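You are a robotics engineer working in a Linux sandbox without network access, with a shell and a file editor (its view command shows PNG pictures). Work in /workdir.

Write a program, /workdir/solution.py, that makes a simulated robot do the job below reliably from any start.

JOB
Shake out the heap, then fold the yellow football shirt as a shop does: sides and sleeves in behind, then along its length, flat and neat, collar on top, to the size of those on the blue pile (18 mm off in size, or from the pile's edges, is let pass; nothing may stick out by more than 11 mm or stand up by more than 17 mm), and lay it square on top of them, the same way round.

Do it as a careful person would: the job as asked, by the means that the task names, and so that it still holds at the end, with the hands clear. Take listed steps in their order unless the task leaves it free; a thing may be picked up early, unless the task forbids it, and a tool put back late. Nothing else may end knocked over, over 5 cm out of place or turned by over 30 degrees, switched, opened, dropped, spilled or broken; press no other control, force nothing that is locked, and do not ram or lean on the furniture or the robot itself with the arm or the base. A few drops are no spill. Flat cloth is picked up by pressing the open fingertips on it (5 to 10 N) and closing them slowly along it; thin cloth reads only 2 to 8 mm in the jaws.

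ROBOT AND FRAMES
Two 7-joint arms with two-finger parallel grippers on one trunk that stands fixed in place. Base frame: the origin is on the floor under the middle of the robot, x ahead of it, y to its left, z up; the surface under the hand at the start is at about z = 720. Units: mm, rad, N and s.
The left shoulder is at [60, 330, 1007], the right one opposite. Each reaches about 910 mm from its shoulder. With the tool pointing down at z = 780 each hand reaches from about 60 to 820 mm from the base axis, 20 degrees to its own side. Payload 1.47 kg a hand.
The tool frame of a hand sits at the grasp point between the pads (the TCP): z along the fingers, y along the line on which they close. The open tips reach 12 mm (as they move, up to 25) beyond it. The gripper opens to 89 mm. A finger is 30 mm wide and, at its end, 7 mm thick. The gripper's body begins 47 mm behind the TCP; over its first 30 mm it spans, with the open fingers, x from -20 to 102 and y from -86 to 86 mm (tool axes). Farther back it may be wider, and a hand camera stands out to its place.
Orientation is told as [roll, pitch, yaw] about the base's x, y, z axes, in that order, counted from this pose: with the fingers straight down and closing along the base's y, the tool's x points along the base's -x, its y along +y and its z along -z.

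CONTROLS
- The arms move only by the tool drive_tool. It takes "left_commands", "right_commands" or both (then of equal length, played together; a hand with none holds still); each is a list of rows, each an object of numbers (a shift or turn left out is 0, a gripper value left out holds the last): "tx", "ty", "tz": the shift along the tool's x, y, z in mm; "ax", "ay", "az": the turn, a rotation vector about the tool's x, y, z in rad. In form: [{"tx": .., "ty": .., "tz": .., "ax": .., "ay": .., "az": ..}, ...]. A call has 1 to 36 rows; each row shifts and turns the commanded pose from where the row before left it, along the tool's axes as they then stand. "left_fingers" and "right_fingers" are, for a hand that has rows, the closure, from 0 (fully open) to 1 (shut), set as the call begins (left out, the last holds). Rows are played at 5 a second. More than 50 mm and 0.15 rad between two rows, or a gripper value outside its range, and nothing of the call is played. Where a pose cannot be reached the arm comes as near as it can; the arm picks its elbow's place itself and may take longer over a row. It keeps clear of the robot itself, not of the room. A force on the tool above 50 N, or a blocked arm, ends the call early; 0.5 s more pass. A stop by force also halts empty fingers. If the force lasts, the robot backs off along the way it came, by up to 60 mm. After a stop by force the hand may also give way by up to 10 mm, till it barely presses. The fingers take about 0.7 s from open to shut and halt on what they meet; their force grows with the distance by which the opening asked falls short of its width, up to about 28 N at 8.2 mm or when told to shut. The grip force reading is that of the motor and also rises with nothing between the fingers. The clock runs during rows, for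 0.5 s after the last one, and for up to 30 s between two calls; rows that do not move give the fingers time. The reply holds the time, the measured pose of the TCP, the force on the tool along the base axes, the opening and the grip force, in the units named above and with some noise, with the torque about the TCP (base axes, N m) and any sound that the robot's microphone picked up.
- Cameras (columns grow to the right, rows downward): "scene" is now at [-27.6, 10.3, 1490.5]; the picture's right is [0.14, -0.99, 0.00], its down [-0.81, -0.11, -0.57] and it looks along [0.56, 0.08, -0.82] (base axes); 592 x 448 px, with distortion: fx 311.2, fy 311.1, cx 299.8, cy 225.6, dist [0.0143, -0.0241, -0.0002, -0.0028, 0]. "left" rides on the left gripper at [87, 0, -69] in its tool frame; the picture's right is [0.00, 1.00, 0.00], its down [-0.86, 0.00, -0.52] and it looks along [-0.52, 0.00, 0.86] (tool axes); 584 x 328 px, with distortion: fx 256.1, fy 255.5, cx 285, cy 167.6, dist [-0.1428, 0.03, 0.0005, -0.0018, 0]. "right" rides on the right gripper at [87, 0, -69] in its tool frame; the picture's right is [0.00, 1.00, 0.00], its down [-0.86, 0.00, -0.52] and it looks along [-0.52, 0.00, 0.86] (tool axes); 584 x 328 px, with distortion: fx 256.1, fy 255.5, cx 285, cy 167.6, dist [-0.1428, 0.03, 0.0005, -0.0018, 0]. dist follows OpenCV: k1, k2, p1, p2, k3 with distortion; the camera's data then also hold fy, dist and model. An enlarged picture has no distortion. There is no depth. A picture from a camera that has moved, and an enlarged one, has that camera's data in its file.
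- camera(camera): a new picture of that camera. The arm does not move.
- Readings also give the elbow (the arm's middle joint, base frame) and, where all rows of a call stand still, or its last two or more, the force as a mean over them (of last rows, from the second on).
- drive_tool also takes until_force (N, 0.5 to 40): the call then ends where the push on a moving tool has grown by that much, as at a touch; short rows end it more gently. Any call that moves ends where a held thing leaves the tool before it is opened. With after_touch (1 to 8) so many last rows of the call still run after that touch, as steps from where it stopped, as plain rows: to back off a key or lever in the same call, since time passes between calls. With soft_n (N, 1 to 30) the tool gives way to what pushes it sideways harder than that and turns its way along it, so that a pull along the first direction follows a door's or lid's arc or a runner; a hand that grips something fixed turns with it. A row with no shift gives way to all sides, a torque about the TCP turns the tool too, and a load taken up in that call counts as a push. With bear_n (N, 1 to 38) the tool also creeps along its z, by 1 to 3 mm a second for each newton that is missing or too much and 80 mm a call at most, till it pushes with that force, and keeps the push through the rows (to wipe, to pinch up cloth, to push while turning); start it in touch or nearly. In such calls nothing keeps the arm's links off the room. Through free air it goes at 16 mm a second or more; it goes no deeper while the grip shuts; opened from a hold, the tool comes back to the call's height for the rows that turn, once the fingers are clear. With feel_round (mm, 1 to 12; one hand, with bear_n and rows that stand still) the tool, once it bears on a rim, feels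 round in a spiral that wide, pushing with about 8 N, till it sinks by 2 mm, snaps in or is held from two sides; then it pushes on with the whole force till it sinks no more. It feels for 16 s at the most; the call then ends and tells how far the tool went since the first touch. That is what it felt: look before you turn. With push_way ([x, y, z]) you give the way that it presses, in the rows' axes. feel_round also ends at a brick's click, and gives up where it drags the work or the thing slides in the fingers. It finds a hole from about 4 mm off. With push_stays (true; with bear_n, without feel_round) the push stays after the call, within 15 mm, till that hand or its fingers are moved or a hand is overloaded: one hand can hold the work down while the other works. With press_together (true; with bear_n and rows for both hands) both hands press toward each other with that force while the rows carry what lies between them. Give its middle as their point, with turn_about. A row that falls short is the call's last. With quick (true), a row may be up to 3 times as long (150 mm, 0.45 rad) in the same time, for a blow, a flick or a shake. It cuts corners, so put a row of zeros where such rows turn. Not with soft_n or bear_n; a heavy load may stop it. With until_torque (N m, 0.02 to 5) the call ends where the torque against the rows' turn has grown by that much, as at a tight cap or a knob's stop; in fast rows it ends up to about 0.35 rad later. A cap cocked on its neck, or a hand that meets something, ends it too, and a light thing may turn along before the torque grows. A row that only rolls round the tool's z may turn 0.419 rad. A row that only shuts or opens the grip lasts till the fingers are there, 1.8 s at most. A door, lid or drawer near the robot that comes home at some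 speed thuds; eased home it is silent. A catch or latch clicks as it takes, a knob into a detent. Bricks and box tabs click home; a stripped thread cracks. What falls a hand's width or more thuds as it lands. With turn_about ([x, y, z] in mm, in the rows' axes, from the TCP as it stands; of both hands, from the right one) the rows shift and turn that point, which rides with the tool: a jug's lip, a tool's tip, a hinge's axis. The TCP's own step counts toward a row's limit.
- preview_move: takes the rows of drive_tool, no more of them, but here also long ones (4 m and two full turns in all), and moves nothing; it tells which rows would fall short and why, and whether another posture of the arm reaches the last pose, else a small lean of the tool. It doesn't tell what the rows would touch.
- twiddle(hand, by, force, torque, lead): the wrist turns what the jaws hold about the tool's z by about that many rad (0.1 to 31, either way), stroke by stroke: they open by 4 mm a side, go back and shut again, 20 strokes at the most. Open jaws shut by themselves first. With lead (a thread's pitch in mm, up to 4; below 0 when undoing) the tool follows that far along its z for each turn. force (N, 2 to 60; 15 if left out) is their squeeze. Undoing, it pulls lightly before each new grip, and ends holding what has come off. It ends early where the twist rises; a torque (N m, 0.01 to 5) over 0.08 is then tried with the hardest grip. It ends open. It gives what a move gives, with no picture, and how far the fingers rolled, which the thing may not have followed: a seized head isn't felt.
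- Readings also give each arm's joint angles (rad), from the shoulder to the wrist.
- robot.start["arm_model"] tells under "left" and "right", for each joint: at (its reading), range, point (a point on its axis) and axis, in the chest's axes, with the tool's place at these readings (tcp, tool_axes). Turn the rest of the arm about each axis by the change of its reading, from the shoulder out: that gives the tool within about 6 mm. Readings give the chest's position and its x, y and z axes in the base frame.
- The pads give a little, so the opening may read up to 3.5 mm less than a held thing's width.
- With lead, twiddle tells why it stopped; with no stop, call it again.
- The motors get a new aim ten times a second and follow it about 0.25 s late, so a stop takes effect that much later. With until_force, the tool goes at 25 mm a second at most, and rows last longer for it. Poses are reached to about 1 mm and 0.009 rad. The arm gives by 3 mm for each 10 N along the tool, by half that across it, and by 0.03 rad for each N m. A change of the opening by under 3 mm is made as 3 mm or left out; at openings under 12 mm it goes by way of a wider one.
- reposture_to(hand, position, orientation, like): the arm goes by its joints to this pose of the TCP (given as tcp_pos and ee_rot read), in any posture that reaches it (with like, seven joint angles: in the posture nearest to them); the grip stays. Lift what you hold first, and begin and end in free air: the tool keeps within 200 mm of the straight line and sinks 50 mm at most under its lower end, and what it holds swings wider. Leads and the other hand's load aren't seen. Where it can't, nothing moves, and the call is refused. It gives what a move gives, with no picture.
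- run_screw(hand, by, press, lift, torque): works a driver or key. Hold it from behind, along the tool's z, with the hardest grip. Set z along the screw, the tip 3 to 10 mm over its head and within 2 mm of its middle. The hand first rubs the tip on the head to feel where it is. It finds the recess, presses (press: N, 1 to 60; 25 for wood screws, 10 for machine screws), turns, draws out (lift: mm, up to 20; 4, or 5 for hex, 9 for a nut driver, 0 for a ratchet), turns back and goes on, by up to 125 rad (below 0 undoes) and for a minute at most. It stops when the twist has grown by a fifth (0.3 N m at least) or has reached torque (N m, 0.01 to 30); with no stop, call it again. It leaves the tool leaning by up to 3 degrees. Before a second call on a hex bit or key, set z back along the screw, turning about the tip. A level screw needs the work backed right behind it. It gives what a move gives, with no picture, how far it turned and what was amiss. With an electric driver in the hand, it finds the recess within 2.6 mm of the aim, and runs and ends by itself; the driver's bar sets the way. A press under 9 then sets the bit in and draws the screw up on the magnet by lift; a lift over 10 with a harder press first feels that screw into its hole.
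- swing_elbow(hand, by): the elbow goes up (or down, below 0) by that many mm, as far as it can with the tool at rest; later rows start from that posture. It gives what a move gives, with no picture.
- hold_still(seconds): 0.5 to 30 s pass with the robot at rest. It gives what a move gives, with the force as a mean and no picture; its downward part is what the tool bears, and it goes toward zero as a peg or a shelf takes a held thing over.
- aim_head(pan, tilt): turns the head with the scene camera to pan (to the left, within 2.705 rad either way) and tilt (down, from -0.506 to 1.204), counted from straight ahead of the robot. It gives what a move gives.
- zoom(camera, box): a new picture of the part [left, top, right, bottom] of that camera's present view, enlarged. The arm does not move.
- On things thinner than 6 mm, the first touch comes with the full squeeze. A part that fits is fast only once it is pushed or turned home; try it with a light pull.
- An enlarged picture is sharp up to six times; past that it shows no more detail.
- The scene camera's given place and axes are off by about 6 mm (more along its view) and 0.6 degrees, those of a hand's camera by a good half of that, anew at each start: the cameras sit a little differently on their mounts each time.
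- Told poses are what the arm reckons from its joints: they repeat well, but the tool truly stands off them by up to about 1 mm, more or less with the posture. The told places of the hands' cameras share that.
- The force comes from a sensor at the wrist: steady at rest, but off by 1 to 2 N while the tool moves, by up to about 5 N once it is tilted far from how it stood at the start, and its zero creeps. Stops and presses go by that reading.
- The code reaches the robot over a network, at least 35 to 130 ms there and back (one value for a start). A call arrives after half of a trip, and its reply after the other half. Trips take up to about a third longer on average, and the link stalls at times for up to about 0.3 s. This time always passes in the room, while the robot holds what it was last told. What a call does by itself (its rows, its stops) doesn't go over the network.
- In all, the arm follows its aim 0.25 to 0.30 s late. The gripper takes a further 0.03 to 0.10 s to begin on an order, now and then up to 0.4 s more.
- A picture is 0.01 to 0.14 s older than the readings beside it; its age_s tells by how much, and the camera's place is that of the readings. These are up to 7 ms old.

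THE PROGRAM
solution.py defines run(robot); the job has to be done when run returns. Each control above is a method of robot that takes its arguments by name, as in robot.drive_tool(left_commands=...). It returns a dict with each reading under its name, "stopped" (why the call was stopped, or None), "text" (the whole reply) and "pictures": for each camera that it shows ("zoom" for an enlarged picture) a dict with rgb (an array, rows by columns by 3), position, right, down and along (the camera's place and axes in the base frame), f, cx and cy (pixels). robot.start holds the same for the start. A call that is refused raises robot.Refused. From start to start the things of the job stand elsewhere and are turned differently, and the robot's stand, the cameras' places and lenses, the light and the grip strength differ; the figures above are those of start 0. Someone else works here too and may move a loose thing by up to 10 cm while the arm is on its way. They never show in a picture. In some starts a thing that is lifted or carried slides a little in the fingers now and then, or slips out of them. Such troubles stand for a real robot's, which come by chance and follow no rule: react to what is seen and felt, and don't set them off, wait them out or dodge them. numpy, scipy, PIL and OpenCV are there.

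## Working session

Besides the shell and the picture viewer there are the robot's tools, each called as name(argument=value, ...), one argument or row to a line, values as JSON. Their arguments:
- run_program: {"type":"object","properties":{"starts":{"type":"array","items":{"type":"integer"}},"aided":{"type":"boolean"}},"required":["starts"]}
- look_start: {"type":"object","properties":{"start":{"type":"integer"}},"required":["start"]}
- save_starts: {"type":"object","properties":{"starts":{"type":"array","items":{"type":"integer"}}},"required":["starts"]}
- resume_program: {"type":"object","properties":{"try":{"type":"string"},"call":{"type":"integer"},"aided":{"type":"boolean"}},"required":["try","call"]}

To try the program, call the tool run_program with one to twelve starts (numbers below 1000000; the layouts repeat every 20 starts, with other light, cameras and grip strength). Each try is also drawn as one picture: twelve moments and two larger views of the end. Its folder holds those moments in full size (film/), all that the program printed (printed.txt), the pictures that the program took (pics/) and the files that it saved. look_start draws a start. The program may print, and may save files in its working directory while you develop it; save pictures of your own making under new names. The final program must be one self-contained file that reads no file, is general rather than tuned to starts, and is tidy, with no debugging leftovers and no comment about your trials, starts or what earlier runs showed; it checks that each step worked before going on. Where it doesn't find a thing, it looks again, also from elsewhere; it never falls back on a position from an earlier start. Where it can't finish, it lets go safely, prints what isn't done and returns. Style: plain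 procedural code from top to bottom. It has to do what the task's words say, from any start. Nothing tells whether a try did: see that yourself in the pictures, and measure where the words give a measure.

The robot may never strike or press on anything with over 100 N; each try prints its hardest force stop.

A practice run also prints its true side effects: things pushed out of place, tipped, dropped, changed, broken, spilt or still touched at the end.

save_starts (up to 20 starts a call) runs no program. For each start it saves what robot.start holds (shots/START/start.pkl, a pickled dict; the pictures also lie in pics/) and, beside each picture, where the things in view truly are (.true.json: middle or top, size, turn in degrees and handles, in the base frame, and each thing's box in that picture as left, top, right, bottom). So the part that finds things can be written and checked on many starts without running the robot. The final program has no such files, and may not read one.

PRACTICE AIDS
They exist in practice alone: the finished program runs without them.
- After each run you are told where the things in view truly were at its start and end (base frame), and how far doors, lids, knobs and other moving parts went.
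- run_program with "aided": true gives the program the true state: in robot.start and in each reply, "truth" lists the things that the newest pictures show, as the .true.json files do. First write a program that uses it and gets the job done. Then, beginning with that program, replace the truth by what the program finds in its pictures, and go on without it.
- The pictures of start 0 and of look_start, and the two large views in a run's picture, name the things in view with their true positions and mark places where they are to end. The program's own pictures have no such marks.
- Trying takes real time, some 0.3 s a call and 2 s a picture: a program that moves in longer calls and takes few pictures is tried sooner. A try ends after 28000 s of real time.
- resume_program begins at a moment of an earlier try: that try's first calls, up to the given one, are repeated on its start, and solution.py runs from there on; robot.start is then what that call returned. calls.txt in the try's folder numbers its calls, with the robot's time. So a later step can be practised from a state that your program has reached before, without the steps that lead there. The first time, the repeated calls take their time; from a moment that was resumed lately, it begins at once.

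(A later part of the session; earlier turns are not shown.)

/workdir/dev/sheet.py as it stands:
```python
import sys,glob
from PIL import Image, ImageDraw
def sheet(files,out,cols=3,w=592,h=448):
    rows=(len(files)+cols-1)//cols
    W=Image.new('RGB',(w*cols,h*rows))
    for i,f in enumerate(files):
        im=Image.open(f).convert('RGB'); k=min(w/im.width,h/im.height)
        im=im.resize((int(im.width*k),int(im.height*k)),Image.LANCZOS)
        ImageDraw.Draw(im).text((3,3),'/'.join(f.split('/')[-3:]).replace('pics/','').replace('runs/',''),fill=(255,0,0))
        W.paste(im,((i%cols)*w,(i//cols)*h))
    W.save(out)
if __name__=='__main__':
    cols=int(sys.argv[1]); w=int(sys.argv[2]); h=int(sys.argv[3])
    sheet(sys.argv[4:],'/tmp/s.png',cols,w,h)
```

View /tmp/s.png

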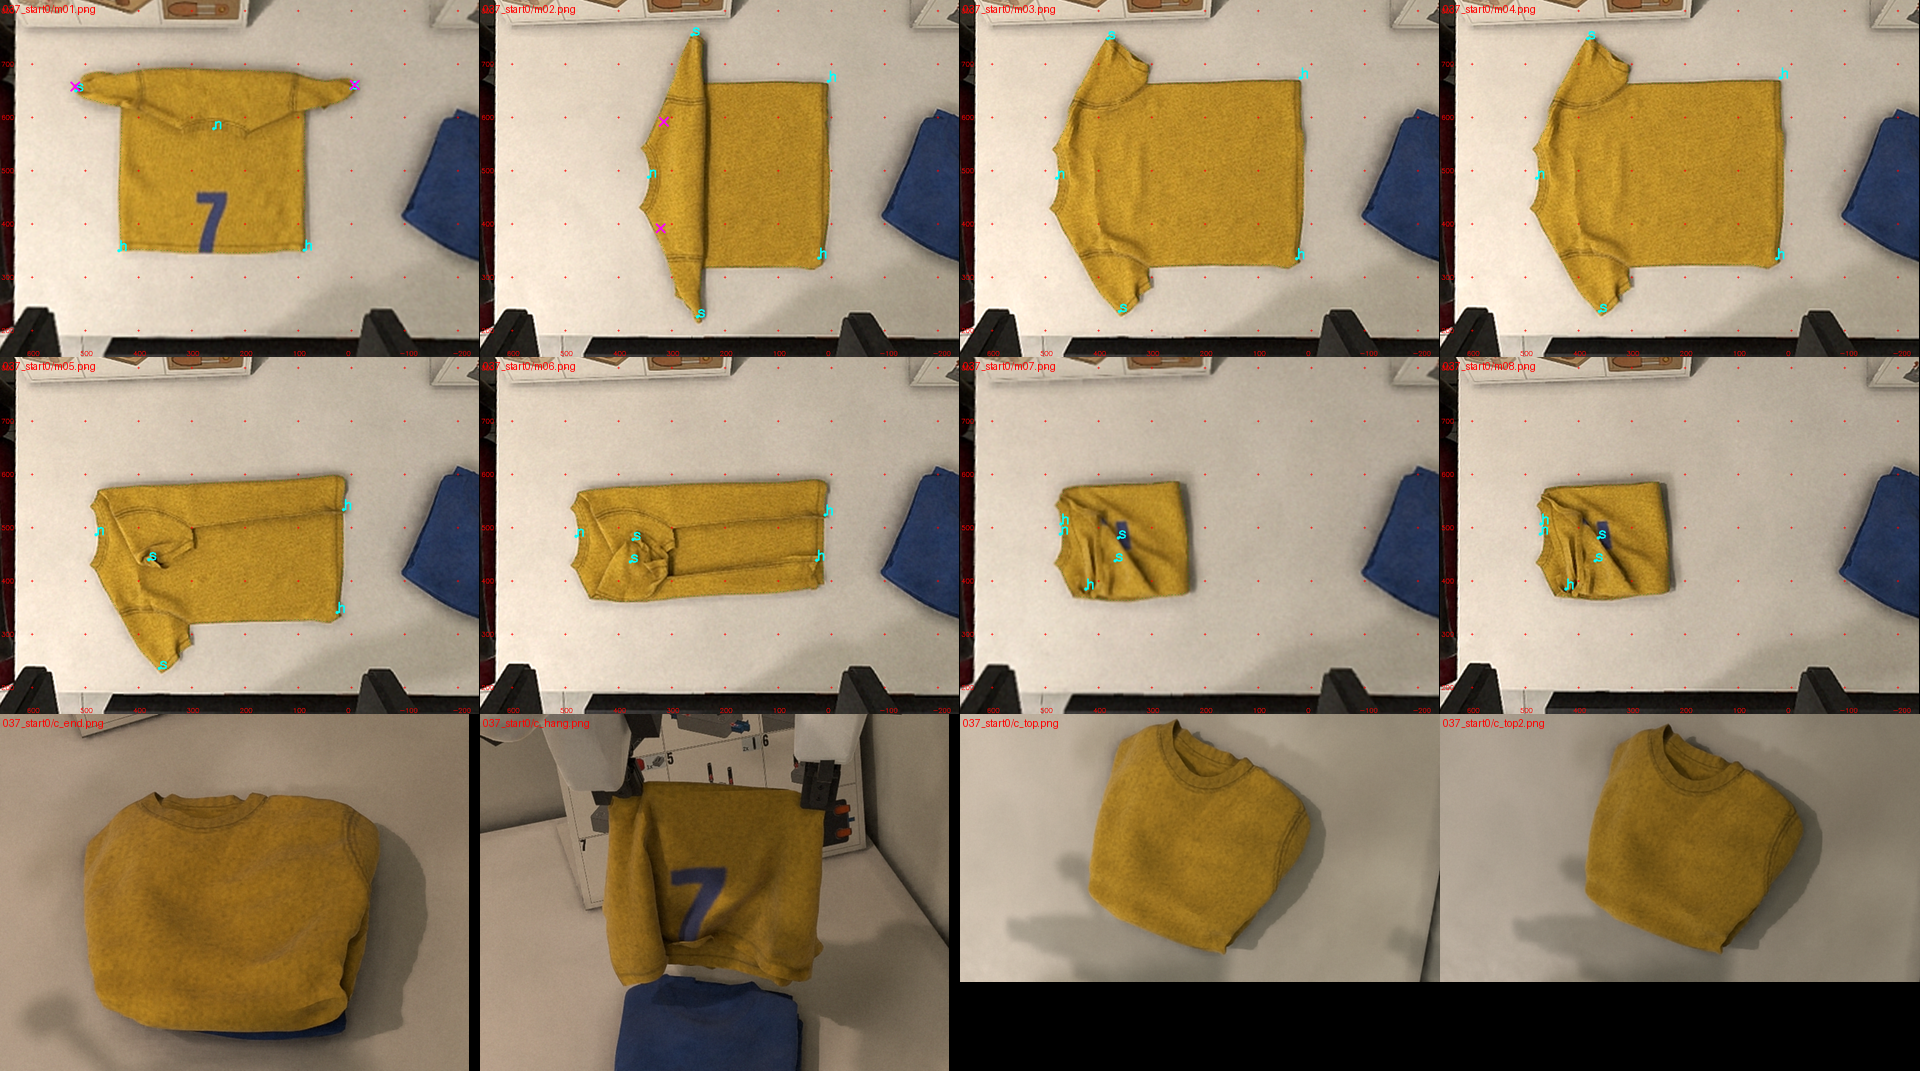

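```bash
cd /workdir; for r in 022 023 024; do echo "=== $r"; sed -n '/^def run/,$p' runs/${r}_start0/solution.py | tail -42; grep -vE "^   +[lr] |^  #" runs/${r}_start0/log.txt | uniq | cut -c1-200 | tail -16; ls runs/${r}_start0/*.png; done
```

```text
=== 022
def run(robot):
    begin(robot)
    call('aim_head',pan=0.45,tilt=0.95)
    view,mask=shot('flat'); P=GRID[mask]
    pose=body_pose(P,np.array([0,1.])); n,top=neck(pose,P); log(pose,n,top)
    fold_side(1,P,pose,(106,106+n*0.7))
    view,mask=look('far',726); P=GRID[mask]
    pose=body_pose(P,pose[1]); far=sides(pose,P,[30,60,380,410])[:,1]; log(pose,far,neck(pose,P))
    fold_side(-1,P,pose,(far[:2].mean()-212,far[2:].mean()-210))
    view,mask=look('near',728); P=GRID[mask]
    pose=body_pose(P,pose[1]); log(pose,sides(pose,P,np.arange(20,460,40)).T,neck(pose,P))
    closeup('free','left',[490,330,730],350,'scene')
        truth [[656.0, -31.0, 738.0], [340.0, -37.0, 722.0], [251.0, 297.0, 721.0], [708.0, 347.0, 746.0]] neck [485.0, 424.0, 722.0] open 0.91 top 751.0
saved 1 flat
(array([499.42, -37.49]), array([-0.02,  1.  ])) -5.450744540652757 475.8008038993919
fold 1 tip [229.61 376.19] edge 166.12655471205673 line (106, np.float64(102.18447882154307))
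        truth [[553.0, -37.0, 742.0], [346.0, -38.0, 722.0], [251.0, 297.0, 721.0], [465.0, 339.0, 736.0]] neck [488.0, 423.0, 722.0] open 0.72 top 749.0
saved 2 far
(array([472.28, -37.47]), array([-0.03,  1.  ])) [131.92 134.94 135.85 134.87] (np.float64(27.297491971443385), np.float64(473.43061124503896))
fold -1 tip [-219.89  341.38] edge -135.41072221019525 line (np.float64(-78.56958484544361), np.float64(-74.63958658971353))
        truth [[544.0, -38.0, 744.0], [425.0, -37.0, 732.0], [504.0, 297.0, 746.0], [462.0, 336.0, 733.0]] neck [486.0, 422.0, 722.0] open 0.54 top 763.0
saved 3 near
(array([489.81, -39.92]), array([0.02, 1.  ])) [[-107.34 -108.2  -107.07 -105.93 -102.79 -101.65 -102.52 -105.38 -106.24 -109.1  -103.96]
 [ 108.87  108.    107.14  106.28  103.42  102.56   99.7    96.84   93.93   95.11   92.21]] (np.float64(-5.5451270888555015), np.float64(469.6505475164165))
        truth [[544.0, -38.0, 744.0], [425.0, -37.0, 732.0], [504.0, 297.0, 746.0], [462.0, 336.0, 733.0]] neck [486.0, 422.0, 722.0] open 0.54 top 763.0
runs/022_start0/c_free.png
runs/022_start0/film.png
runs/022_start0/m01_flat.png
runs/022_start0/m02_far.png
runs/022_start0/m03_near.png
runs/022_start0/v01_flat.png
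runs/022_start0/v02_far.png
runs/022_start0/v03_near.png
=== 023
def run(robot):
    begin(robot)
    view,mask=shot('far',726); P=GRID[mask]
    pose=body_pose(P,np.array([0,1.])); far=sides(pose,P,[30,60,380,410])[:,1]; log(pose,far,neck(pose,P))
    fold_side(-1,P,pose,(far[:2].mean()-212,far[2:].mean()-218))
    view,mask=look('near',728); P=GRID[mask]
    pose=body_pose(P,pose[1]); log(pose,sides(pose,P,np.arange(20,460,40)).T,neck(pose,P))
    closeup('free','left',[490,330,730],350,'scene')
    move({'right':([380,-100,1000],0.0)},step=100)
    fold_half(P,pose)
    view,mask=look('half',735); P=GRID[mask]; strip_pose(mask)
    closeup('half','left',[490,330,730],420,'scene')
        truth [[553.0, -37.0, 742.0], [346.0, -38.0, 722.0], [251.0, 297.0, 721.0], [465.0, 339.0, 736.0]] neck [488.0, 423.0, 722.0] open 0.72 top 749.0
saved 1 far
(array([472.08, -38.38]), array([-0.03,  1.  ])) [132.   134.94 135.   133.94] (np.float64(27.31649492477815), np.float64(474.2812576338941))
fold -1 tip [-220.72  340.98] edge -135.18390864472983 line (np.float64(-78.52788406117702), np.float64(-83.52750012211328))
        truth [[545.0, -38.0, 743.0], [422.0, -39.0, 732.0], [510.0, 290.0, 760.0], [462.0, 337.0, 734.0]] neck [486.0, 422.0, 722.0] open 0.54 top 760.0
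saved 2 near
(array([490.24, -39.63]), array([0.01, 1.  ])) [[-109.58 -108.17 -108.76 -107.35 -105.92 -102.54 -101.13 -103.72 -102.32 -102.91 -101.41]
 [ 108.52  109.87  109.33  106.74  106.15  103.56  100.96   98.37   97.75   97.19   96.6 ]] (np.float64(-4.939537714643308), np.float64(469.77113916786703))
        truth [[545.0, -38.0, 743.0], [422.0, -39.0, 732.0], [510.0, 290.0, 760.0], [462.0, 337.0, 734.0]] neck [486.0, 422.0, 722.0] open 0.54 top 760.0
half -4.939537714643308 469.77113916786703 {'left': 3.6, 'right': 5.2}
        truth [[542.0, 394.0, 768.0], [421.0, 384.0, 753.0], [515.0, 292.0, 752.0], [464.0, 329.0, 732.0]] neck [490.0, 414.0, 722.0] open 0.25 top 772.0
        truth [[532.0, 424.0, 731.0], [421.0, 430.0, 734.0], [516.0, 291.0, 751.0], [464.0, 329.0, 733.0]] neck [490.0, 415.0, 722.0] open 0.27 top 766.0
saved 3 half
strip 209.9023431260137 235.76303558077032 [-0.02  1.  ] (492.4776306152344, 309.8216552734375)
        truth [[532.0, 424.0, 731.0], [421.0, 430.0, 734.0], [516.0, 291.0, 751.0], [464.0, 329.0, 733.0]] neck [490.0, 415.0, 722.0] open 0.27 top 766.0
runs/023_start0/c_free.png
runs/023_start0/c_half.png
runs/023_start0/c_halfheld.png
runs/023_start0/film.png
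runs/023_start0/m01_far.png
runs/023_start0/m02_near.png
runs/023_start0/m03_half.png
runs/023_start0/v01_far.png
runs/023_start0/v02_near.png
runs/023_start0/v03_half.png
=== 024
def run(robot):
    begin(robot)
    half=84
    def pair(p,z,ang,vl,vr):
        e=np.array([np.cos(ang),np.sin(ang)]); g={}
        for h,v in (('left',vl),('right',vr)):
            q=np.array([*(np.array(p)+SIDE[h]*half*e),z]); yaw=ang+SIDE[h]*np.pi
            g[h]=at_tip(h,q,yaw,vlean(h,q,yaw,e,v))
        return g
    move({'right':([350,0,1000],-np.pi)},step=100)
    for vl,vr in ((0,0),(0.15,0.15),(0.25,0.25),(0.1,0.4),(0.3,0.4)):
        for c,th in (((477,-218),-0.44),((436,-393),0.45),((600,-390),-0.45)):
            d=np.array([np.cos(th),np.sin(th)]); c=np.array(c); ang=th+np.pi/2
            legs=[pair((492,205),900,0,vl,vr),pair((492,205),725,0,vl,vr),pair((492,300),1040,0,vl,vr),pair((520,50),1040,ang/2,vl,vr),pair(c+d*100,1020,ang,vl,vr),pair(c,900,ang,vl,vr),pair(c-d*112,775,ang,vl,vr)]
            log(vl,vr,c,th,preview(*legs))
0 0 [ 477 -218] -0.44 every row is in reach
0 0 [ 436 -393] 0.45 every row is in reach
0 0 [ 600 -390] -0.45 left hand would fall short: row 5, 6 (row 5: the arm is stretched; short by 45.0 mm and 0.122 rad; another posture of the arm reaches the last pose)
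0.15 0.15 [ 477 -218] -0.44 every row is in reach
0.15 0.15 [ 436 -393] 0.45 every row is in reach
0.15 0.15 [ 600 -390] -0.45 left hand would fall short: row 5, 6 (row 5: the arm is stretched; short by 44.0 mm and 0.122 rad; no clear posture reaches the last pose from here; it does with the tool t
0.25 0.25 [ 477 -218] -0.44 every row is in reach
0.25 0.25 [ 436 -393] 0.45 every row is in reach
0.25 0.25 [ 600 -390] -0.45 left hand would fall short: row 5, 6 (row 5: the arm is stretched; short by 45.0 mm and 0.122 rad; no clear posture reaches the last pose from here; it does with the tool t
0.1 0.4 [ 477 -218] -0.44 every row is in reach
0.1 0.4 [ 436 -393] 0.45 every row is in reach
0.1 0.4 [ 600 -390] -0.45 left hand would fall short: row 5, 6 (row 5: the arm is stretched; short by 43.0 mm and 0.122 rad; another posture of the arm reaches the last pose)
0.3 0.4 [ 477 -218] -0.44 every row is in reach
0.3 0.4 [ 436 -393] 0.45 every row is in reach
0.3 0.4 [ 600 -390] -0.45 left hand would fall short: row 5, 6 (row 5: the arm is stretched; short by 47.0 mm and 0.122 rad; no clear posture reaches the last pose from here; it does with the tool tur
runs/024_start0/film.png
```

```bash
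cd /workdir; for r in 008 009 010 011 012 013 014 015 016 017 018 019 020 021; do echo "=== $r: $(ls runs/${r}_start0/*.png | xargs -n1 basename | grep -v '^v' | tr '\n' ' ')"; done; grep -l -i "collar" runs/0*_start0/solution.py | head -30
```

```text
=== 008: film.png m01_flat.png 
=== 009: film.png m01_a.png m02_b.png 
=== 010: film.png m01_b.png 
=== 011: film.png m01_near.png m02_far.png 
=== 012: c_far1.png c_far2.png c_near1.png c_near2.png c_pile.png c_pile2.png film.png 
=== 013: film.png 
=== 014: film.png m01_b.png 
=== 015: film.png m01_b.png 
=== 016: film.png m01_b.png 
=== 017: film.png m01_b.png 
=== 018: film.png m01_b.png 
=== 019: c_far1.png film.png m01_b.png 
=== 020: film.png m01_laid.png m02_flat.png m03_side.png m04_side.png 
=== 021: c_free-1.png c_free1.png c_held-1.png c_held1.png film.png m01_side.png m02_side.png 
runs/022_start0/solution.py
runs/023_start0/solution.py
runs/024_start0/solution.py
runs/025_start0/solution.py
runs/026_start0/solution.py
runs/027_start0/solution.py
runs/028_start0/solution.py
runs/029_start0/solution.py
runs/030_start0/solution.py
runs/031_start0/solution.py
runs/032_start0/solution.py
runs/033_start0/solution.py
runs/034_start0/solution.py
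runs/035_start0/solution.py
runs/036_start0/solution.py
runs/037_start0/solution.py
```

```bash
cd /workdir; for r in 013 014 015 016 017 018 019; do echo "=== $r"; sed -n '/^def run/,$p' runs/${r}_start0/solution.py | tail -24 | cut -c1-200; grep -vE "^   +[lr] |^  #" runs/${r}_start0/log.txt | uniq | cut -c1-170 | tail -5; done; cd dev; python3 sheet.py 4 480 357 ../runs/01[4-9]_start0/m01_b.png ../runs/012_start0/c_far1.png ../runs/012_start0/c_near1.png ../runs/012_start0/c_pile.png ../runs/023_start0/c_half*.png ../runs/023_start0/c_free.png
```

```text
=== 013
def run(robot):
    begin(robot)
    d=np.array([0,1.])
    pinch({'left':(np.array([632.,375]),d),'right':(np.array([352.,372]),d)})
    w=np.linalg.norm((tips('left')-tips('right'))[:2])
    log('w',w)
    yl,yr=S['yaw']['left'],S['yaw']['right']
    def P(y,z,x=500):
        return {'left':at_tip('left',[x+w/2,y,z],yl,axis=d),'right':at_tip('right',[x-w/2,y,z],yr,axis=d)}
    move(P(340,800),P(0,1150),P(0,1250),step=60)
    move(P(0,1170),P(0,1170),P(0,1250),P(0,1250),P(0,1170),P(0,1170),P(0,1250),step=100)
    call('aim_head',pan=0.1,tilt=0.75)
    call('camera',camera='scene')
    move(P(-60,1200),P(-60,1160),P(340,770),P(390,730),step=45)
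    release(HANDS)
    look('b')
        TEXT ['right hand out of reach, approached as far as the arm can: row 9 (row 9: the arm would meet the other arm; short by 69.0 mm and 0.192 rad)']
        TEXT ['right hand out of reach, approached as far as the arm can: row 1 (row 1: the arm would meet the other arm; short by 40.0 mm and 0.052 rad)']
w 279.43963007867
        TEXT ['right hand out of reach, approached as far as the arm can: row 13 (row 13: the arm would meet the other arm; short by 21.0 mm and 0.035 rad)']
        TEXT ['right hand out of reach, approached as far as the arm can: row 3 (row 3: the arm would meet the other arm; short by 20.0 mm and 0.035 rad)']
=== 014
def run(robot):
    begin(robot)
    d=np.array([0,1.]); e=np.array([1.,0])
    for yl,yr in ((np.pi,0),(np.pi/2,-np.pi/2),(np.pi,-np.pi/2),(np.pi,-0.4)):
      for y in (330,375,420):
        def Q(y,z,x=492,w=280): return {'left':at_tip('left',[x+w/2,y,z],yl),'right':at_tip('right',[x-w/2,y,z],yr)}
        log(yl,yr,y,preview(Q(0,1200),Q(y/2,1000),Q(y,730)))
    S['pref']={'left':np.pi,'right':0}
    move({'left':([640,300,1000],np.pi),'right':([340,0,1000],0)},step=100)
    pinch({'left':(np.array([632.,375]),d),'right':(np.array([352.,372]),e)})
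    w=np.linalg.norm((tips('left')-tips('right'))[:2])
    log('w',w)
    yl,yr=S['yaw']['left'],S['yaw']['right']
    def P(y,z,x=500):
        return {'left':at_tip('left',[x+w/2,y,z],yl),'right':at_tip('right',[x-w/2,y,z],yr)}
    move(P(340,800),P(0,1150),P(0,1250),step=60)
    move(P(0,1170),P(0,1170),P(0,1250),P(0,1250),P(0,1170),P(0,1170),P(0,1250),step=100)
    call('aim_head',pan=0.1,tilt=0.75)
    call('camera',camera='scene')
    move(P(-60,1200),P(-60,1160),P(340,770),P(390,730),step=45)
    release(HANDS)
    S['pref']={}
    look('b')
3.141592653589793 -0.4 420 every row is in reach
w 283.3214524239619
        truth [[675.0, -40.0, 846.0], [369.0, -25.0, 851.0], [327.0, -29.0, 1142.0], [660.0, -55.0, 1188.0]] neck [506.0, 26.0, 1206.0] open 0.15 top 1270.0
        truth [[692.0, -17.0, 728.0], [378.0, -32.0, 722.0], [290.0, 293.0, 731.0], [659.0, 293.0, 738.0]] neck [502.0, 426.0, 722.0] open 0.88 top 746.0
saved 1 b
=== 015
def run(robot):
    begin(robot)
    d=np.array([0,1.])
    S['pref']={'left':np.pi,'right':-np.pi}
    pinch({'left':(np.array([632.,7]),d),'right':(np.array([332.,12]),d)})
    w=np.linalg.norm((tips('left')-tips('right'))[:2])+3
    yl,yr=S['yaw']['left'],S['yaw']['right']
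    def P(y,z,x=490):
        return {'left':at_tip('left',[x+w/2,y,z],yl),'right':at_tip('right',[x-w/2,y,z],yr)}
    move(P(20,780,482),P(380,1140),P(440,1250),step=45)
    stay(HANDS,5)
    call('aim_head',pan=0.7,tilt=0.85)
    call('camera',camera='scene')
    move(P(440,1180),P(20,770),P(-30,732),step=45)
    release(HANDS)
    look('b')
        truth [[328.0, 446.0, 1236.0], [647.0, 438.0, 1258.0], [708.0, 396.0, 883.0], [322.0, 451.0, 876.0]] neck [526.0, 429.0, 800.0] open 0.12 top 1267.0
        truth [[318.0, -47.0, 722.0], [651.0, -50.0, 731.0], [697.0, 261.0, 721.0], [304.0, 292.0, 721.0]] neck [519.0, 413.0, 722.0] open 0.91 top 753.0
saved 1 b
=== 016
        pinch({'right':(D,np.array([1.,0])),'left':(B,unit([0.87,0.5]))},0.65)
        w=np.linalg.norm((tips('left')-tips('right'))[:2]); log('w',w)
        yl,yr=S['yaw']['left'],S['yaw']['right']
        a0=np.arctan2(D[0]-B[0],B[1]-D[1])
        def P(x,z,a=0.0,y=150):
            e=np.array([-np.sin(a),np.cos(a),0])*w/2
            return {h:at_tip(h,np.array([x,y,z])+SIDE[h]*e,(yl if h=='left' else yr)+a-a0) for h in HANDS}
        move(P(340,800,a0),P(480,1260),step=60)
        move(P(480,1170),P(480,1170),P(480,1260),P(480,1260),P(480,1170),P(480,1170),P(480,1260),step=100)
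        call('aim_head',pan=0.3,tilt=0.75)
        call('camera',camera='scene')
        a=-0.18
        move(P(260,1240,a,140),P(260,1170,a,140),P(640,770,a,140),P(680,730,a,140),step=45)
    else:
        w=486
        yl,yr=S['yaw']['left'],S['yaw']['right']
        def P(y,z,a=-np.pi/2,x=505):
            e=np.array([-np.sin(a),np.cos(a),0])*w/2
            return {h:at_tip(h,np.array([x,y,z])+SIDE[h]*e,(yl if h=='left' else yr)+a) for h in HANDS}
        move(P(100,1200,-0.8),P(0,1150),step=60)
        move(P(0,1080),P(250,840),P(300,800),P(290,770),P(255,728),step=35)
    release(HANDS)
    move({'right':([330,tcp('right')[1]-150,950],)})
    look('b')
        truth [[722.0, -111.0, 730.0], [389.0, -84.0, 747.0], [281.0, 245.0, 721.0], [753.0, 271.0, 739.0]] neck [527.0, 346.0, 722.0] open 0.9 top 755.0
saved 1 b
=== 017
        pinch({'right':(D,np.array([1.,0])),'left':(B,unit([0.87,0.5]))},0.65)
        w=np.linalg.norm((tips('left')-tips('right'))[:2]); log('w',w)
        yl,yr=S['yaw']['left'],S['yaw']['right']
        a0=np.arctan2(D[0]-B[0],B[1]-D[1])
        def P(x,z,a=0.0,y=150):
            e=np.array([-np.sin(a),np.cos(a),0])*w/2
            return {h:at_tip(h,np.array([x,y,z])+SIDE[h]*e,(yl if h=='left' else yr)+a-a0) for h in HANDS}
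        move(P(340,800,a0),P(480,1260),step=60)
        move(P(480,1170),P(480,1170),P(480,1260),P(480,1260),P(480,1170),P(480,1170),P(480,1260),step=100)
        call('aim_head',pan=0.3,tilt=0.75)
        call('camera',camera='scene')
        a=-0.18
        move(P(260,1240,a,140),P(260,1170,a,140),P(640,770,a,140),P(680,730,a,140),step=45)
    else:
        w=486
        yl,yr=S['yaw']['left'],S['yaw']['right']
        def P(y,z,a=-np.pi/2,x=505):
            e=np.array([-np.sin(a),np.cos(a),0])*w/2
            return {h:at_tip(h,np.array([x,y,z])+SIDE[h]*e,(yl if h=='left' else yr)+a) for h in HANDS}
        move(P(100,1200,-0.8),P(0,1150),step=60)
        move(P(0,1080),P(250,840),P(300,800),P(290,770),P(255,728),step=35)
    release(HANDS)
    move({'right':([330,tcp('right')[1]-150,950],)})
    look('b')
w 301.1988659233484
        truth [[477.0, -13.0, 1253.0], [488.0, -41.0, 946.0], [520.0, 263.0, 793.0], [443.0, 345.0, 1229.0]] neck [447.0, 287.0, 1000.0] open 0.1 top 1274.0
        truth [[703.0, -30.0, 732.0], [372.0, -36.0, 724.0], [289.0, 242.0, 721.0], [682.0, 340.0, 747.0]] neck [457.0, 320.0, 748.0] open 0.74 top 778.0
saved 1 b
=== 018
        pinch({'right':(D,np.array([1.,0])),'left':(B,unit([0.87,0.5]))},0.65)
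        w=np.linalg.norm((tips('left')-tips('right'))[:2]); log('w',w)
        yl,yr=S['yaw']['left'],S['yaw']['right']
        a0=np.arctan2(D[0]-B[0],B[1]-D[1])
        def P(x,z,a=0.0,y=150):
            e=np.array([-np.sin(a),np.cos(a),0])*w/2
            return {h:at_tip(h,np.array([x,y,z])+SIDE[h]*e,(yl if h=='left' else yr)+a-a0) for h in HANDS}
        move(P(340,800,a0),P(480,1260),step=60)
        move(P(480,1170),P(480,1170),P(480,1260),P(480,1260),P(480,1170),P(480,1170),P(480,1260),step=100)
        call('aim_head',pan=0.3,tilt=0.75)
        call('camera',camera='scene')
        a=-0.18
        move(P(260,1240,a,140),P(260,1170,a,140),P(640,770,a,140),P(680,730,a,140),step=45)
    else:
        w=486
        yl,yr=S['yaw']['left'],S['yaw']['right']
        def P(y,z,a=-np.pi/2,x=505):
            e=np.array([-np.sin(a),np.cos(a),0])*w/2
            return {h:at_tip(h,np.array([x,y,z])+SIDE[h]*e,(yl if h=='left' else yr)+a) for h in HANDS}
        move(P(100,1200,-0.8),P(0,1150),step=60)
        move(P(0,1080),P(250,840),P(300,800),P(290,770),P(255,728),step=35)
    release(HANDS)
    move({'right':([330,tcp('right')[1]-150,950],)})
    look('b')
        TEXT ['left hand out of reach, approached as far as the arm can: row 14 (row 14: the arm would meet the other arm; short by 11.0 mm and 0.0 rad)', 'right hand out
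        TEXT ['right hand out of reach, approached as far as the arm can: row 1 (row 1: the arm would meet the other arm; short by 26.0 mm and 0.0 rad)']
        truth [[309.0, -6.0, 726.0], [617.0, -7.0, 722.0], [777.0, 287.0, 736.0], [267.0, 281.0, 724.0]] neck [527.0, 346.0, 723.0] open 0.73 top 750.0
saved 1 b
=== 019
def run(robot):
    begin(robot)
    n=unit([0.9,-0.43]); e=np.array([-n[1],n[0]])
    mid=np.array([735.,212])
    y=jaw_yaw('left',e)
    P=lambda s,z:{'left':at_tip('left',[*(mid+n*s),z],y,axis=e)}
    move(P(-65,850),P(-65,780),step=100,fingers={'left':0.65})
    move(P(-65,728),step=30)
    move(P(15,728),P(30,745),P(30,800),step=12)
    look('b')
    move({'left':([560,230,950],np.pi,[0,-0.35,0])},step=100)
    closeup('far1','left',[700,230,730],260)
        truth [[720.0, -136.0, 731.0], [387.0, -87.0, 736.0], [329.0, 274.0, 721.0], [762.0, 214.0, 762.0]] neck [598.0, 339.0, 722.0] open 0.91 top 768.0
saved 1 b
        truth [[720.0, -136.0, 731.0], [387.0, -87.0, 736.0], [329.0, 274.0, 721.0], [762.0, 214.0, 762.0]] neck [598.0, 339.0, 722.0] open 0.91 top 768.0
```

View /tmp/s.png

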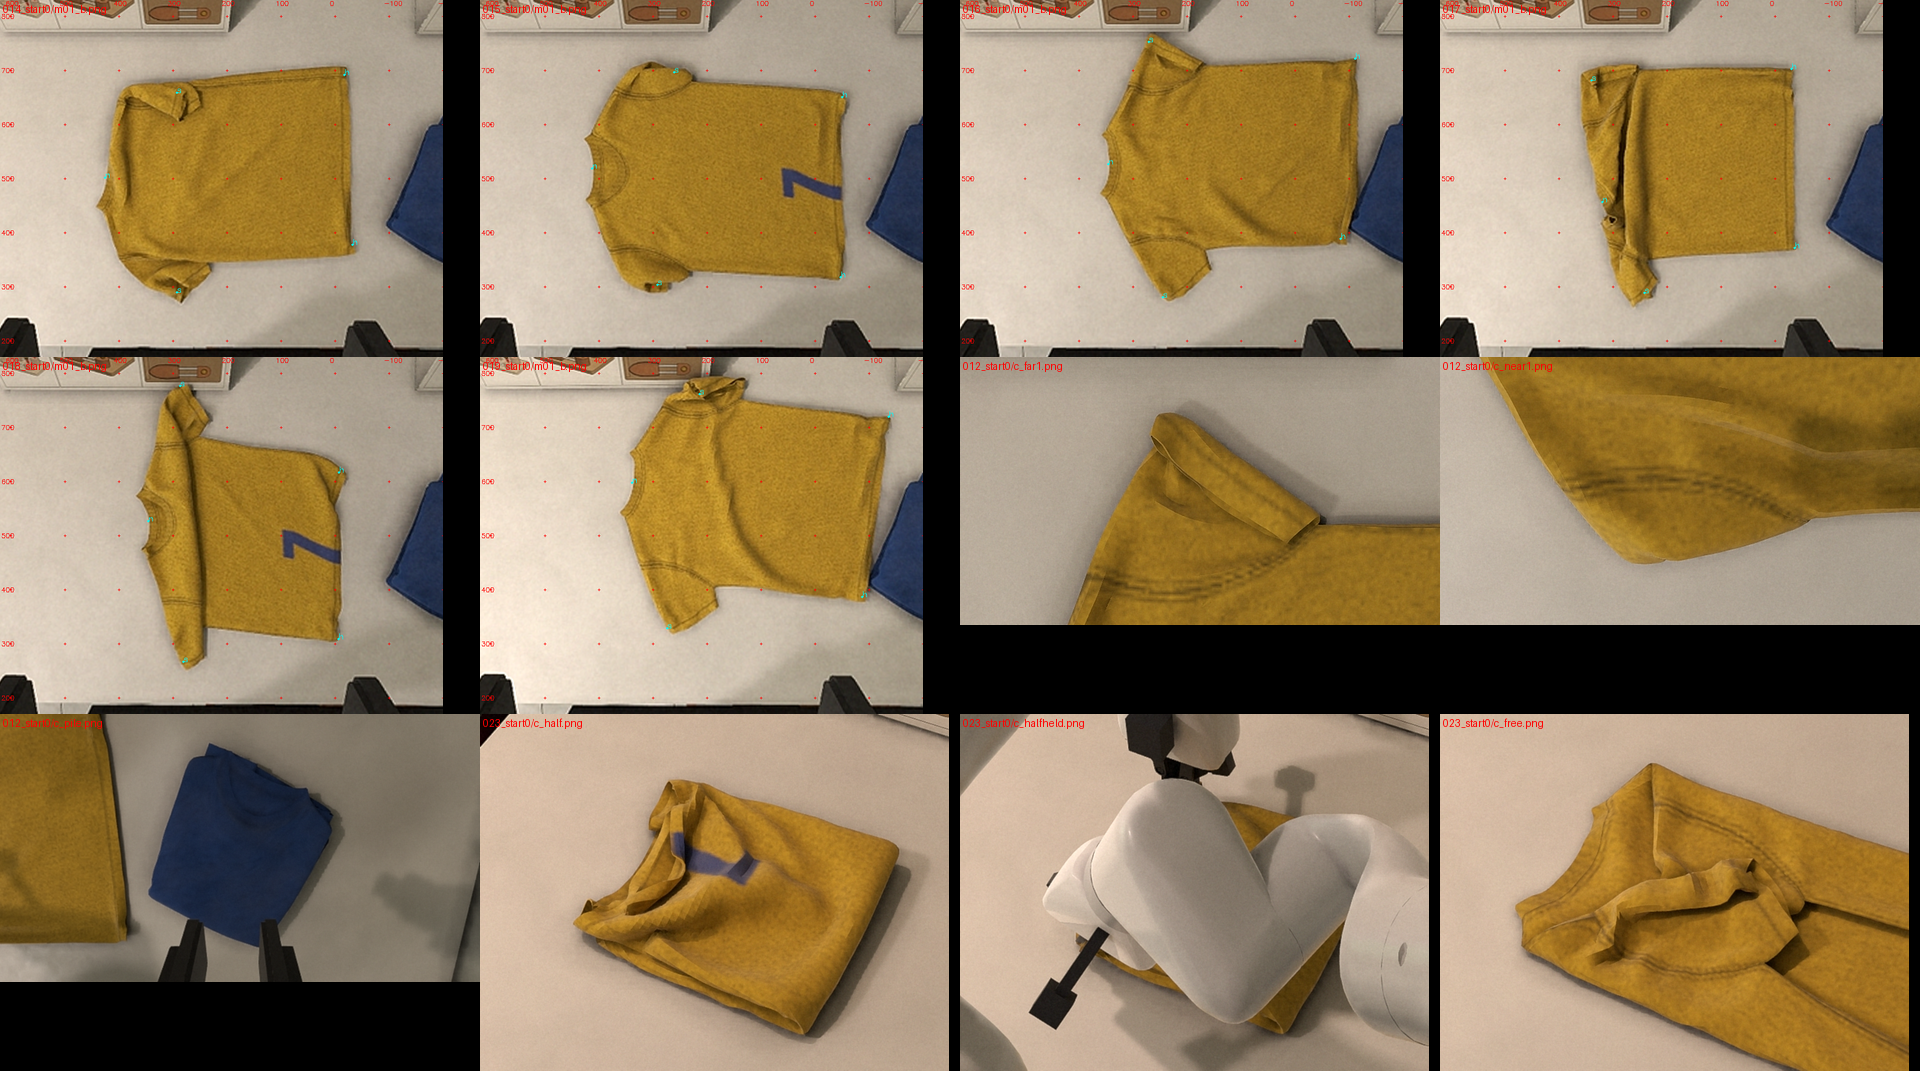

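```bash
cd /workdir; for r in 027 028 029 030; do echo "=== $r"; tac runs/${r}_start0/solution.py | sed '/^def run/q' | tac | cut -c1-220; grep -vE "^   +[lr] |^  #" runs/${r}_start0/log.txt | uniq | cut -c1-170 | tail -8; ls runs/${r}_start0/*.png | xargs -n1 basename | tr '\n' ' '; done; cd dev; python3 sheet.py 4 480 357 ../runs/02[7-9]_start0/[cm]*.png
```

```text
=== 027
def run(robot):
    S.update(robot=robot, last=robot.start, aim={})
    dbg_begin()
    pic = call("zoom", camera="left", box=[120, 10, 470, 260])["pictures"]["zoom"]
    mask = shirt_in(*colours(pic, top_view(pic, 734)))[0]
    dbg_look(pic, 734, mask)
    pose, width, length = fit_box(GRID[mask], heading(np.pi / 2))
    log('packet', pose, width, length)
    pile = (np.array([477., -218]), heading(np.radians(-25)))
    width = 168
    start, end = bearing(pose[1]) - np.pi, bearing(pile[1])
    yaws = {h: CAMERAS_AHEAD[h] + np.pi / 2 for h in HANDS}
    grip = spot(pose, 0, length / 2 - 32)
    done = pinch({h: (goal[0][:2], goal[1]) for h, goal in pair(grip, TABLE, width, start, yaws).items()}, 0.55)
    log('done', done)
    rise = [pair(grip - v * pose[1], z, width, start, yaws) for v, z in ((5, 770), (40, 850), (100, 920), (190, 980), (230, 1040))]
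    move(*rise, step=30)
    dbg_closeup('hang0', [*(grip - 230 * pose[1]), 930], 500, 0.3)
    here, there = grip - 230 * pose[1], spot(pile, 0, -110)
    carry = [pair(here + (there - here) * k, 1040, width, start + (end - start) * k, yaws) for k in np.linspace(0, 1, 7)[1:]]
    move(*carry, step=30)
    dbg_closeup('hang', [*there, 900], 500, -0.4)
    lower = [pair(spot(pile, 0, v), z, width, end, yaws) for v, z in ((-110, 985), (-50, 950), (20, 900), (70, 840), (95, 780))]
    move(*lower, step=25)
    dbg_closeup('laid', [*pile[0], 780], 500)
    release(HANDS, 0.55)
    move({"left": ([400, 250, 1000], np.pi)}, step=100)
    dbg_end(pile)
        truth [[532.0, 424.0, 731.0], [421.0, 430.0, 734.0], [516.0, 291.0, 751.0], [464.0, 329.0, 733.0]] neck [490.0, 415.0, 722.0] open 0.27 top 766.0
look 1 call 1 t 240.9
packet (([493.55, 309.25]), ([-0.02,  1.  ])) 210.882 236.664
        TEXT 2 ['right hand out of reach, approached as far as the arm can: row 8 (row 8: the arm is stretched; short by 16.0 mm and 0.035 rad)']
        TEXT 3 ['right hand out of reach, approached as far as the arm can: row 2 (row 2: the arm is stretched; short by 13.0 mm and 0.0 rad)']
        TEXT 4 ['right hand out of reach, approached as far as the arm can: row 1 (row 1: the arm is stretched; short by 0.0 mm and 0.0 rad)']
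done False
        truth [[532.0, 424.0, 731.0], [421.0, 430.0, 734.0], [516.0, 291.0, 751.0], [464.0, 329.0, 733.0]] neck [490.0, 415.0, 722.0] open 0.27 top 766.0
c_end.png c_hang.png c_hang0.png c_laid.png c_top.png c_top2.png film.png m01.png v01.png === 028
def run(robot):
    S.update(robot=robot, last=robot.start, aim={})
    dbg_begin()
    pic = call("zoom", camera="left", box=[120, 10, 470, 260])["pictures"]["zoom"]
    mask = shirt_in(*colours(pic, top_view(pic, 734)))[0]
    dbg_look(pic, 734, mask)
    pose, width, length = fit_box(GRID[mask], heading(np.pi / 2))
    log('packet', pose, width, length)
    pile = (np.array([477., -218]), heading(np.radians(-25)))
    width = 168
    start = bearing(pose[1]) - np.pi
    yaws = {h: CAMERAS_AHEAD[h] + np.pi / 2 for h in HANDS}
    fold = spot(pose, 0, 10 - length / 2)
    pinch({h: (goal[0][:2], goal[1]) for h, goal in pair(fold, TABLE, 160, start, yaws).items()}, 0.65)
    move(*(pair(fold - v * pose[1], z, 160, start, yaws) for v, z in ((10, 732), (150, 732), (155, 724))), step=20)
    release(HANDS, 0.65)
    pose, width, length = fit_box(GRID[look(True, TABLE + 14)[0]], pose[1])
    log('packet', pose, width, length)
    width = 168
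    start, end = bearing(pose[1]) - np.pi, bearing(pile[1])
    yaws = {h: CAMERAS_AHEAD[h] + np.pi / 2 for h in HANDS}
    grip = spot(pose, 0, length / 2 - 32)
    done = pinch({h: (goal[0][:2], goal[1]) for h, goal in pair(grip, TABLE, width, start, yaws).items()}, 0.55)
    log('done', done)
    rise = [pair(grip - v * pose[1], z, width, start, yaws) for v, z in ((5, 770), (40, 850), (100, 920), (190, 980), (230, 1040))]
    move(*rise, step=30)
    dbg_closeup('hang0', [*(grip - 230 * pose[1]), 930], 500, 0.3)
    here, there = grip - 230 * pose[1], spot(pile, 0, -110)
    carry = [pair(here + (there - here) * k, 1040, width, start + (end - start) * k, yaws) for k in np.linspace(0, 1, 7)[1:]]
    move(*carry, step=30)
    dbg_closeup('hang', [*there, 900], 500, -0.4)
    lower = [pair(spot(pile, 0, v), z, width, end, yaws) for v, z in ((-110, 985), (-50, 950), (20, 900), (70, 840), (95, 780))]
    move(*lower, step=25)
    dbg_closeup('laid', [*pile[0], 780], 500)
    release(HANDS, 0.55)
    move({"left": ([400, 250, 1000], np.pi)}, step=100)
    dbg_end(pile)
packet (([498.36, 161.08]), ([0.01, 1.  ])) 207.932 237.003
done True
        truth [[553.0, 47.0, 1041.0], [420.0, 36.0, 1022.0], [486.0, 49.0, 886.0], [445.0, 30.0, 937.0]] neck [367.0, 27.0, 937.0] open 0.12 top 1066.0
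        truth [[553.0, 47.0, 1041.0], [421.0, 35.0, 1022.0], [486.0, 46.0, 886.0], [445.0, 29.0, 937.0]] neck [368.0, 26.0, 937.0] open 0.12 top 1066.0
        truth [[379.0, -104.0, 1042.0], [331.0, -235.0, 1024.0], [347.0, -169.0, 888.0], [349.0, -214.0, 939.0]] neck [320.0, -287.0, 939.0] open 0.12 top 1068.0
        truth [[379.0, -104.0, 1042.0], [331.0, -235.0, 1024.0], [346.0, -169.0, 888.0], [349.0, -214.0, 939.0]] neck [319.0, -287.0, 939.0] open 0.12 top 1068.0
        truth [[560.0, -194.0, 784.0], [512.0, -323.0, 778.0], [452.0, -213.0, 789.0], [453.0, -285.0, 807.0]] neck [432.0, -335.0, 755.0] open 0.27 top 821.0
        truth [[566.0, -204.0, 784.0], [511.0, -324.0, 787.0], [451.0, -212.0, 788.0], [449.0, -285.0, 810.0]] neck [430.0, -334.0, 756.0] open 0.29 top 821.0
c_end.png c_hang.png c_hang0.png c_laid.png c_top.png c_top2.png film.png m01.png m02.png v01.png v02.png === 029
def run(robot):
    S.update(robot=robot, last=robot.start, aim={})
    dbg_begin()
    P = GRID[look(True, TABLE + 8)[0]]
    pose = body_pose(P, heading(np.pi / 2))
    offset, top = neck(pose, P)
    edges = dict(zip(HANDS, sides(pose, P, [15, 20, 25]).mean(0)[::-1]))
    grips = {h: edges[h] - SIDE[h] * 18 for h in HANDS}
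    angle = bearing(pose[1]) - np.pi / 2
    done = pinch({h: (spot(pose, grips[h], 11), CAMERAS_AHEAD[h] + angle) for h in HANDS}, 0.6)
    middle = sides(pose, P, [380, 400]).mean()
    done = done and fold_over({h: (spot(pose, grips[h] + SIDE[h] * 3 + middle, top - 62), 26) for h in HANDS}, 0.85, 30)
    release(HANDS, 0.6)
    pose, width, length = fit_box(GRID[look(True, TABLE + 14)[0]], pose[1])
    log('packet', pose, width, length)
    pile = (np.array([477., -218]), heading(np.radians(-25)))
    start = bearing(pose[1]) - np.pi
    yaws = {h: CAMERAS_AHEAD[h] + np.pi / 2 for h in HANDS}
    fold = spot(pose, 0, 10 - length / 2)
    pinch({h: (goal[0][:2], goal[1]) for h, goal in pair(fold, TABLE, 165, start, yaws).items()}, 0.62)
    move(*(pair(fold - v * pose[1], z, 165, start, yaws) for v, z in ((10, 732), (170, 732), (175, 724))), step=25)
    release(HANDS, 0.62)
    P = GRID[look(True, TABLE + 8)[0]]
    pose, width, length = fit_box(P, pose[1])
    log('packet', pose, width, length)
    u, v = local(pose, P)
    width = 165
    ends = {h: v[np.abs(u - SIDE[h] * width / 2) < 5].max() for h in HANDS}
    log('ends', ends)
    start, end = bearing(pose[1]) - np.pi, bearing(pile[1])
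    spots = {h: (spot(pose, SIDE[h] * width / 2, ends[h] - 19), yaws[h] + start) for h in HANDS}
    dbg_mark([s[0] for s in spots.values()])
    grip = np.mean([s[0] for s in spots.values()], 0)
    done = pinch(spots, 0.45)
    log('done', done)
    rise = [pair(grip - v * pose[1], z, width, start, yaws) for v, z in ((5, 770), (40, 850), (100, 920), (170, 980), (200, 1040))]
    move(*rise, step=30)
    here, there = grip - 200 * pose[1], spot(pile, 0, -105)
    carry = [pair(here + (there - here) * k, 1040, width, start + (end - start) * k, yaws) for k in np.linspace(0, 1, 7)[1:]]
    move(*carry, step=30)
    dbg_closeup('hang', [*there, 900], 500, -0.4)
    lower = [pair(spot(pile, 0, v), z, width, end, yaws) for v, z in ((-105, 985), (-50, 950), (20, 900), (70, 840), (95, 782))]
    move(*lower, step=25)
    dbg_closeup('laid', [*pile[0], 780], 500)
    release(HANDS, 0.55)
    move({"left": ([400, 250, 1000], np.pi)}, step=100)
    dbg_end(pile)
packet (([495., 131.]), ([0., 1.])) 223.0 250.999
ends {'left': (105.000), 'right': (109.000)}
done True
        truth [[405.0, -108.0, 1035.0], [348.0, -247.0, 1049.0], [365.0, -163.0, 895.0], [355.0, -210.0, 931.0]] neck [326.0, -282.0, 944.0] open 0.12 top 1062.0
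        truth [[404.0, -108.0, 1035.0], [348.0, -247.0, 1049.0], [365.0, -163.0, 896.0], [355.0, -210.0, 931.0]] neck [330.0, -282.0, 944.0] open 0.12 top 1062.0
        truth [[583.0, -193.0, 775.0], [529.0, -331.0, 792.0], [448.0, -205.0, 777.0], [452.0, -271.0, 809.0]] neck [447.0, -335.0, 755.0] open 0.27 top 820.0
        truth [[583.0, -193.0, 776.0], [529.0, -331.0, 792.0], [448.0, -205.0, 777.0], [452.0, -271.0, 809.0]] neck [447.0, -335.0, 755.0] open 0.27 top 820.0
        truth [[620.0, -210.0, 782.0], [570.0, -337.0, 756.0], [447.0, -204.0, 777.0], [447.0, -271.0, 811.0]] neck [445.0, -331.0, 755.0] open 0.31 top 820.0
c_end.png c_hang.png c_laid.png c_top.png c_top2.png film.png m01.png m02.png m03.png v01.png v02.png v03.png === 030
def run(robot):
    S.update(robot=robot, last=robot.start, aim={})
    dbg_begin()
    mask = look()[0]; P = GRID[mask]
    ends = {h: extreme(P, [0.2, SIDE[h]]) for h in HANDS}
    spots = {h: (p + 13 * inward(P, p), T_YAWS[h]) for h, p in ends.items()}
    dbg_mark([s[0] for s in spots.values()])
    log(pinch(spots))
    middle = np.array([497, 200])
    move(shifted(HANDS, [0, 0, 120]), pair(middle, 1150, 470, 0, T_YAWS), step=80)
    width = stretch(middle, 1150, 470, T_YAWS, 540)
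    log('width', width)
    call("aim_head", pan=0.35, tilt=0.75)
    dbg_closeup('hang', [497, 200, 1000], 750)
    width -= 14
    move(*(pair(np.array([497, 200 - 220 * k]), 1150, width, -np.pi / 2 * k, T_YAWS) for k in (0.25, 0.5, 0.75, 1)), step=40)
    move(*(crosswise(y, z, width) for y, z in ((-20, 350), (60, 270), (320, 135))), step=40)
    dbg_closeup('over', [497, 330, 780], 750, 0.55)
    move(*(crosswise(y, z, width) for y, z in ((310, 100), (260, 50), (205, 16))), step=25)
    dbg_closeup('back', [497, 330, 780], 750)
    move(crosswise(320, 16, width), step=25)
    release(HANDS)
    P = GRID[look(True)[0]]
    pose = body_pose(P, heading(np.pi / 2))
    log('pose', pose, neck(pose, P))
    lift_hem(P, pose, 350, 385)
    P = GRID[look(True)[0]]
    pose = body_pose(P, heading(np.pi / 2))
    log('pose', pose, neck(pose, P), len(P) * 4)
        TEXT 33 ['stops so far: 1']
        TEXT 34 ['stops so far: 1']
        TEXT 35 ['stops so far: 1']
        TEXT 36 ['stops so far: 1']
        TEXT 37 ['stops so far: 1']
        truth [[684.0, 84.0, 722.0], [346.0, 86.0, 722.0], [252.0, 334.0, 726.0], [767.0, 331.0, 729.0]] neck [495.0, 328.0, 729.0] open 0.54 top 765.0
look 3 call 38 t 157.6
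pose (([506.92,  73.92]), ([-0.02,  1.  ])) ((-54.862), (273.629)) 93776
c_back.png c_hang.png c_over.png film.png m01.png m02.png m03.png v01.png v02.png v03.png 
```

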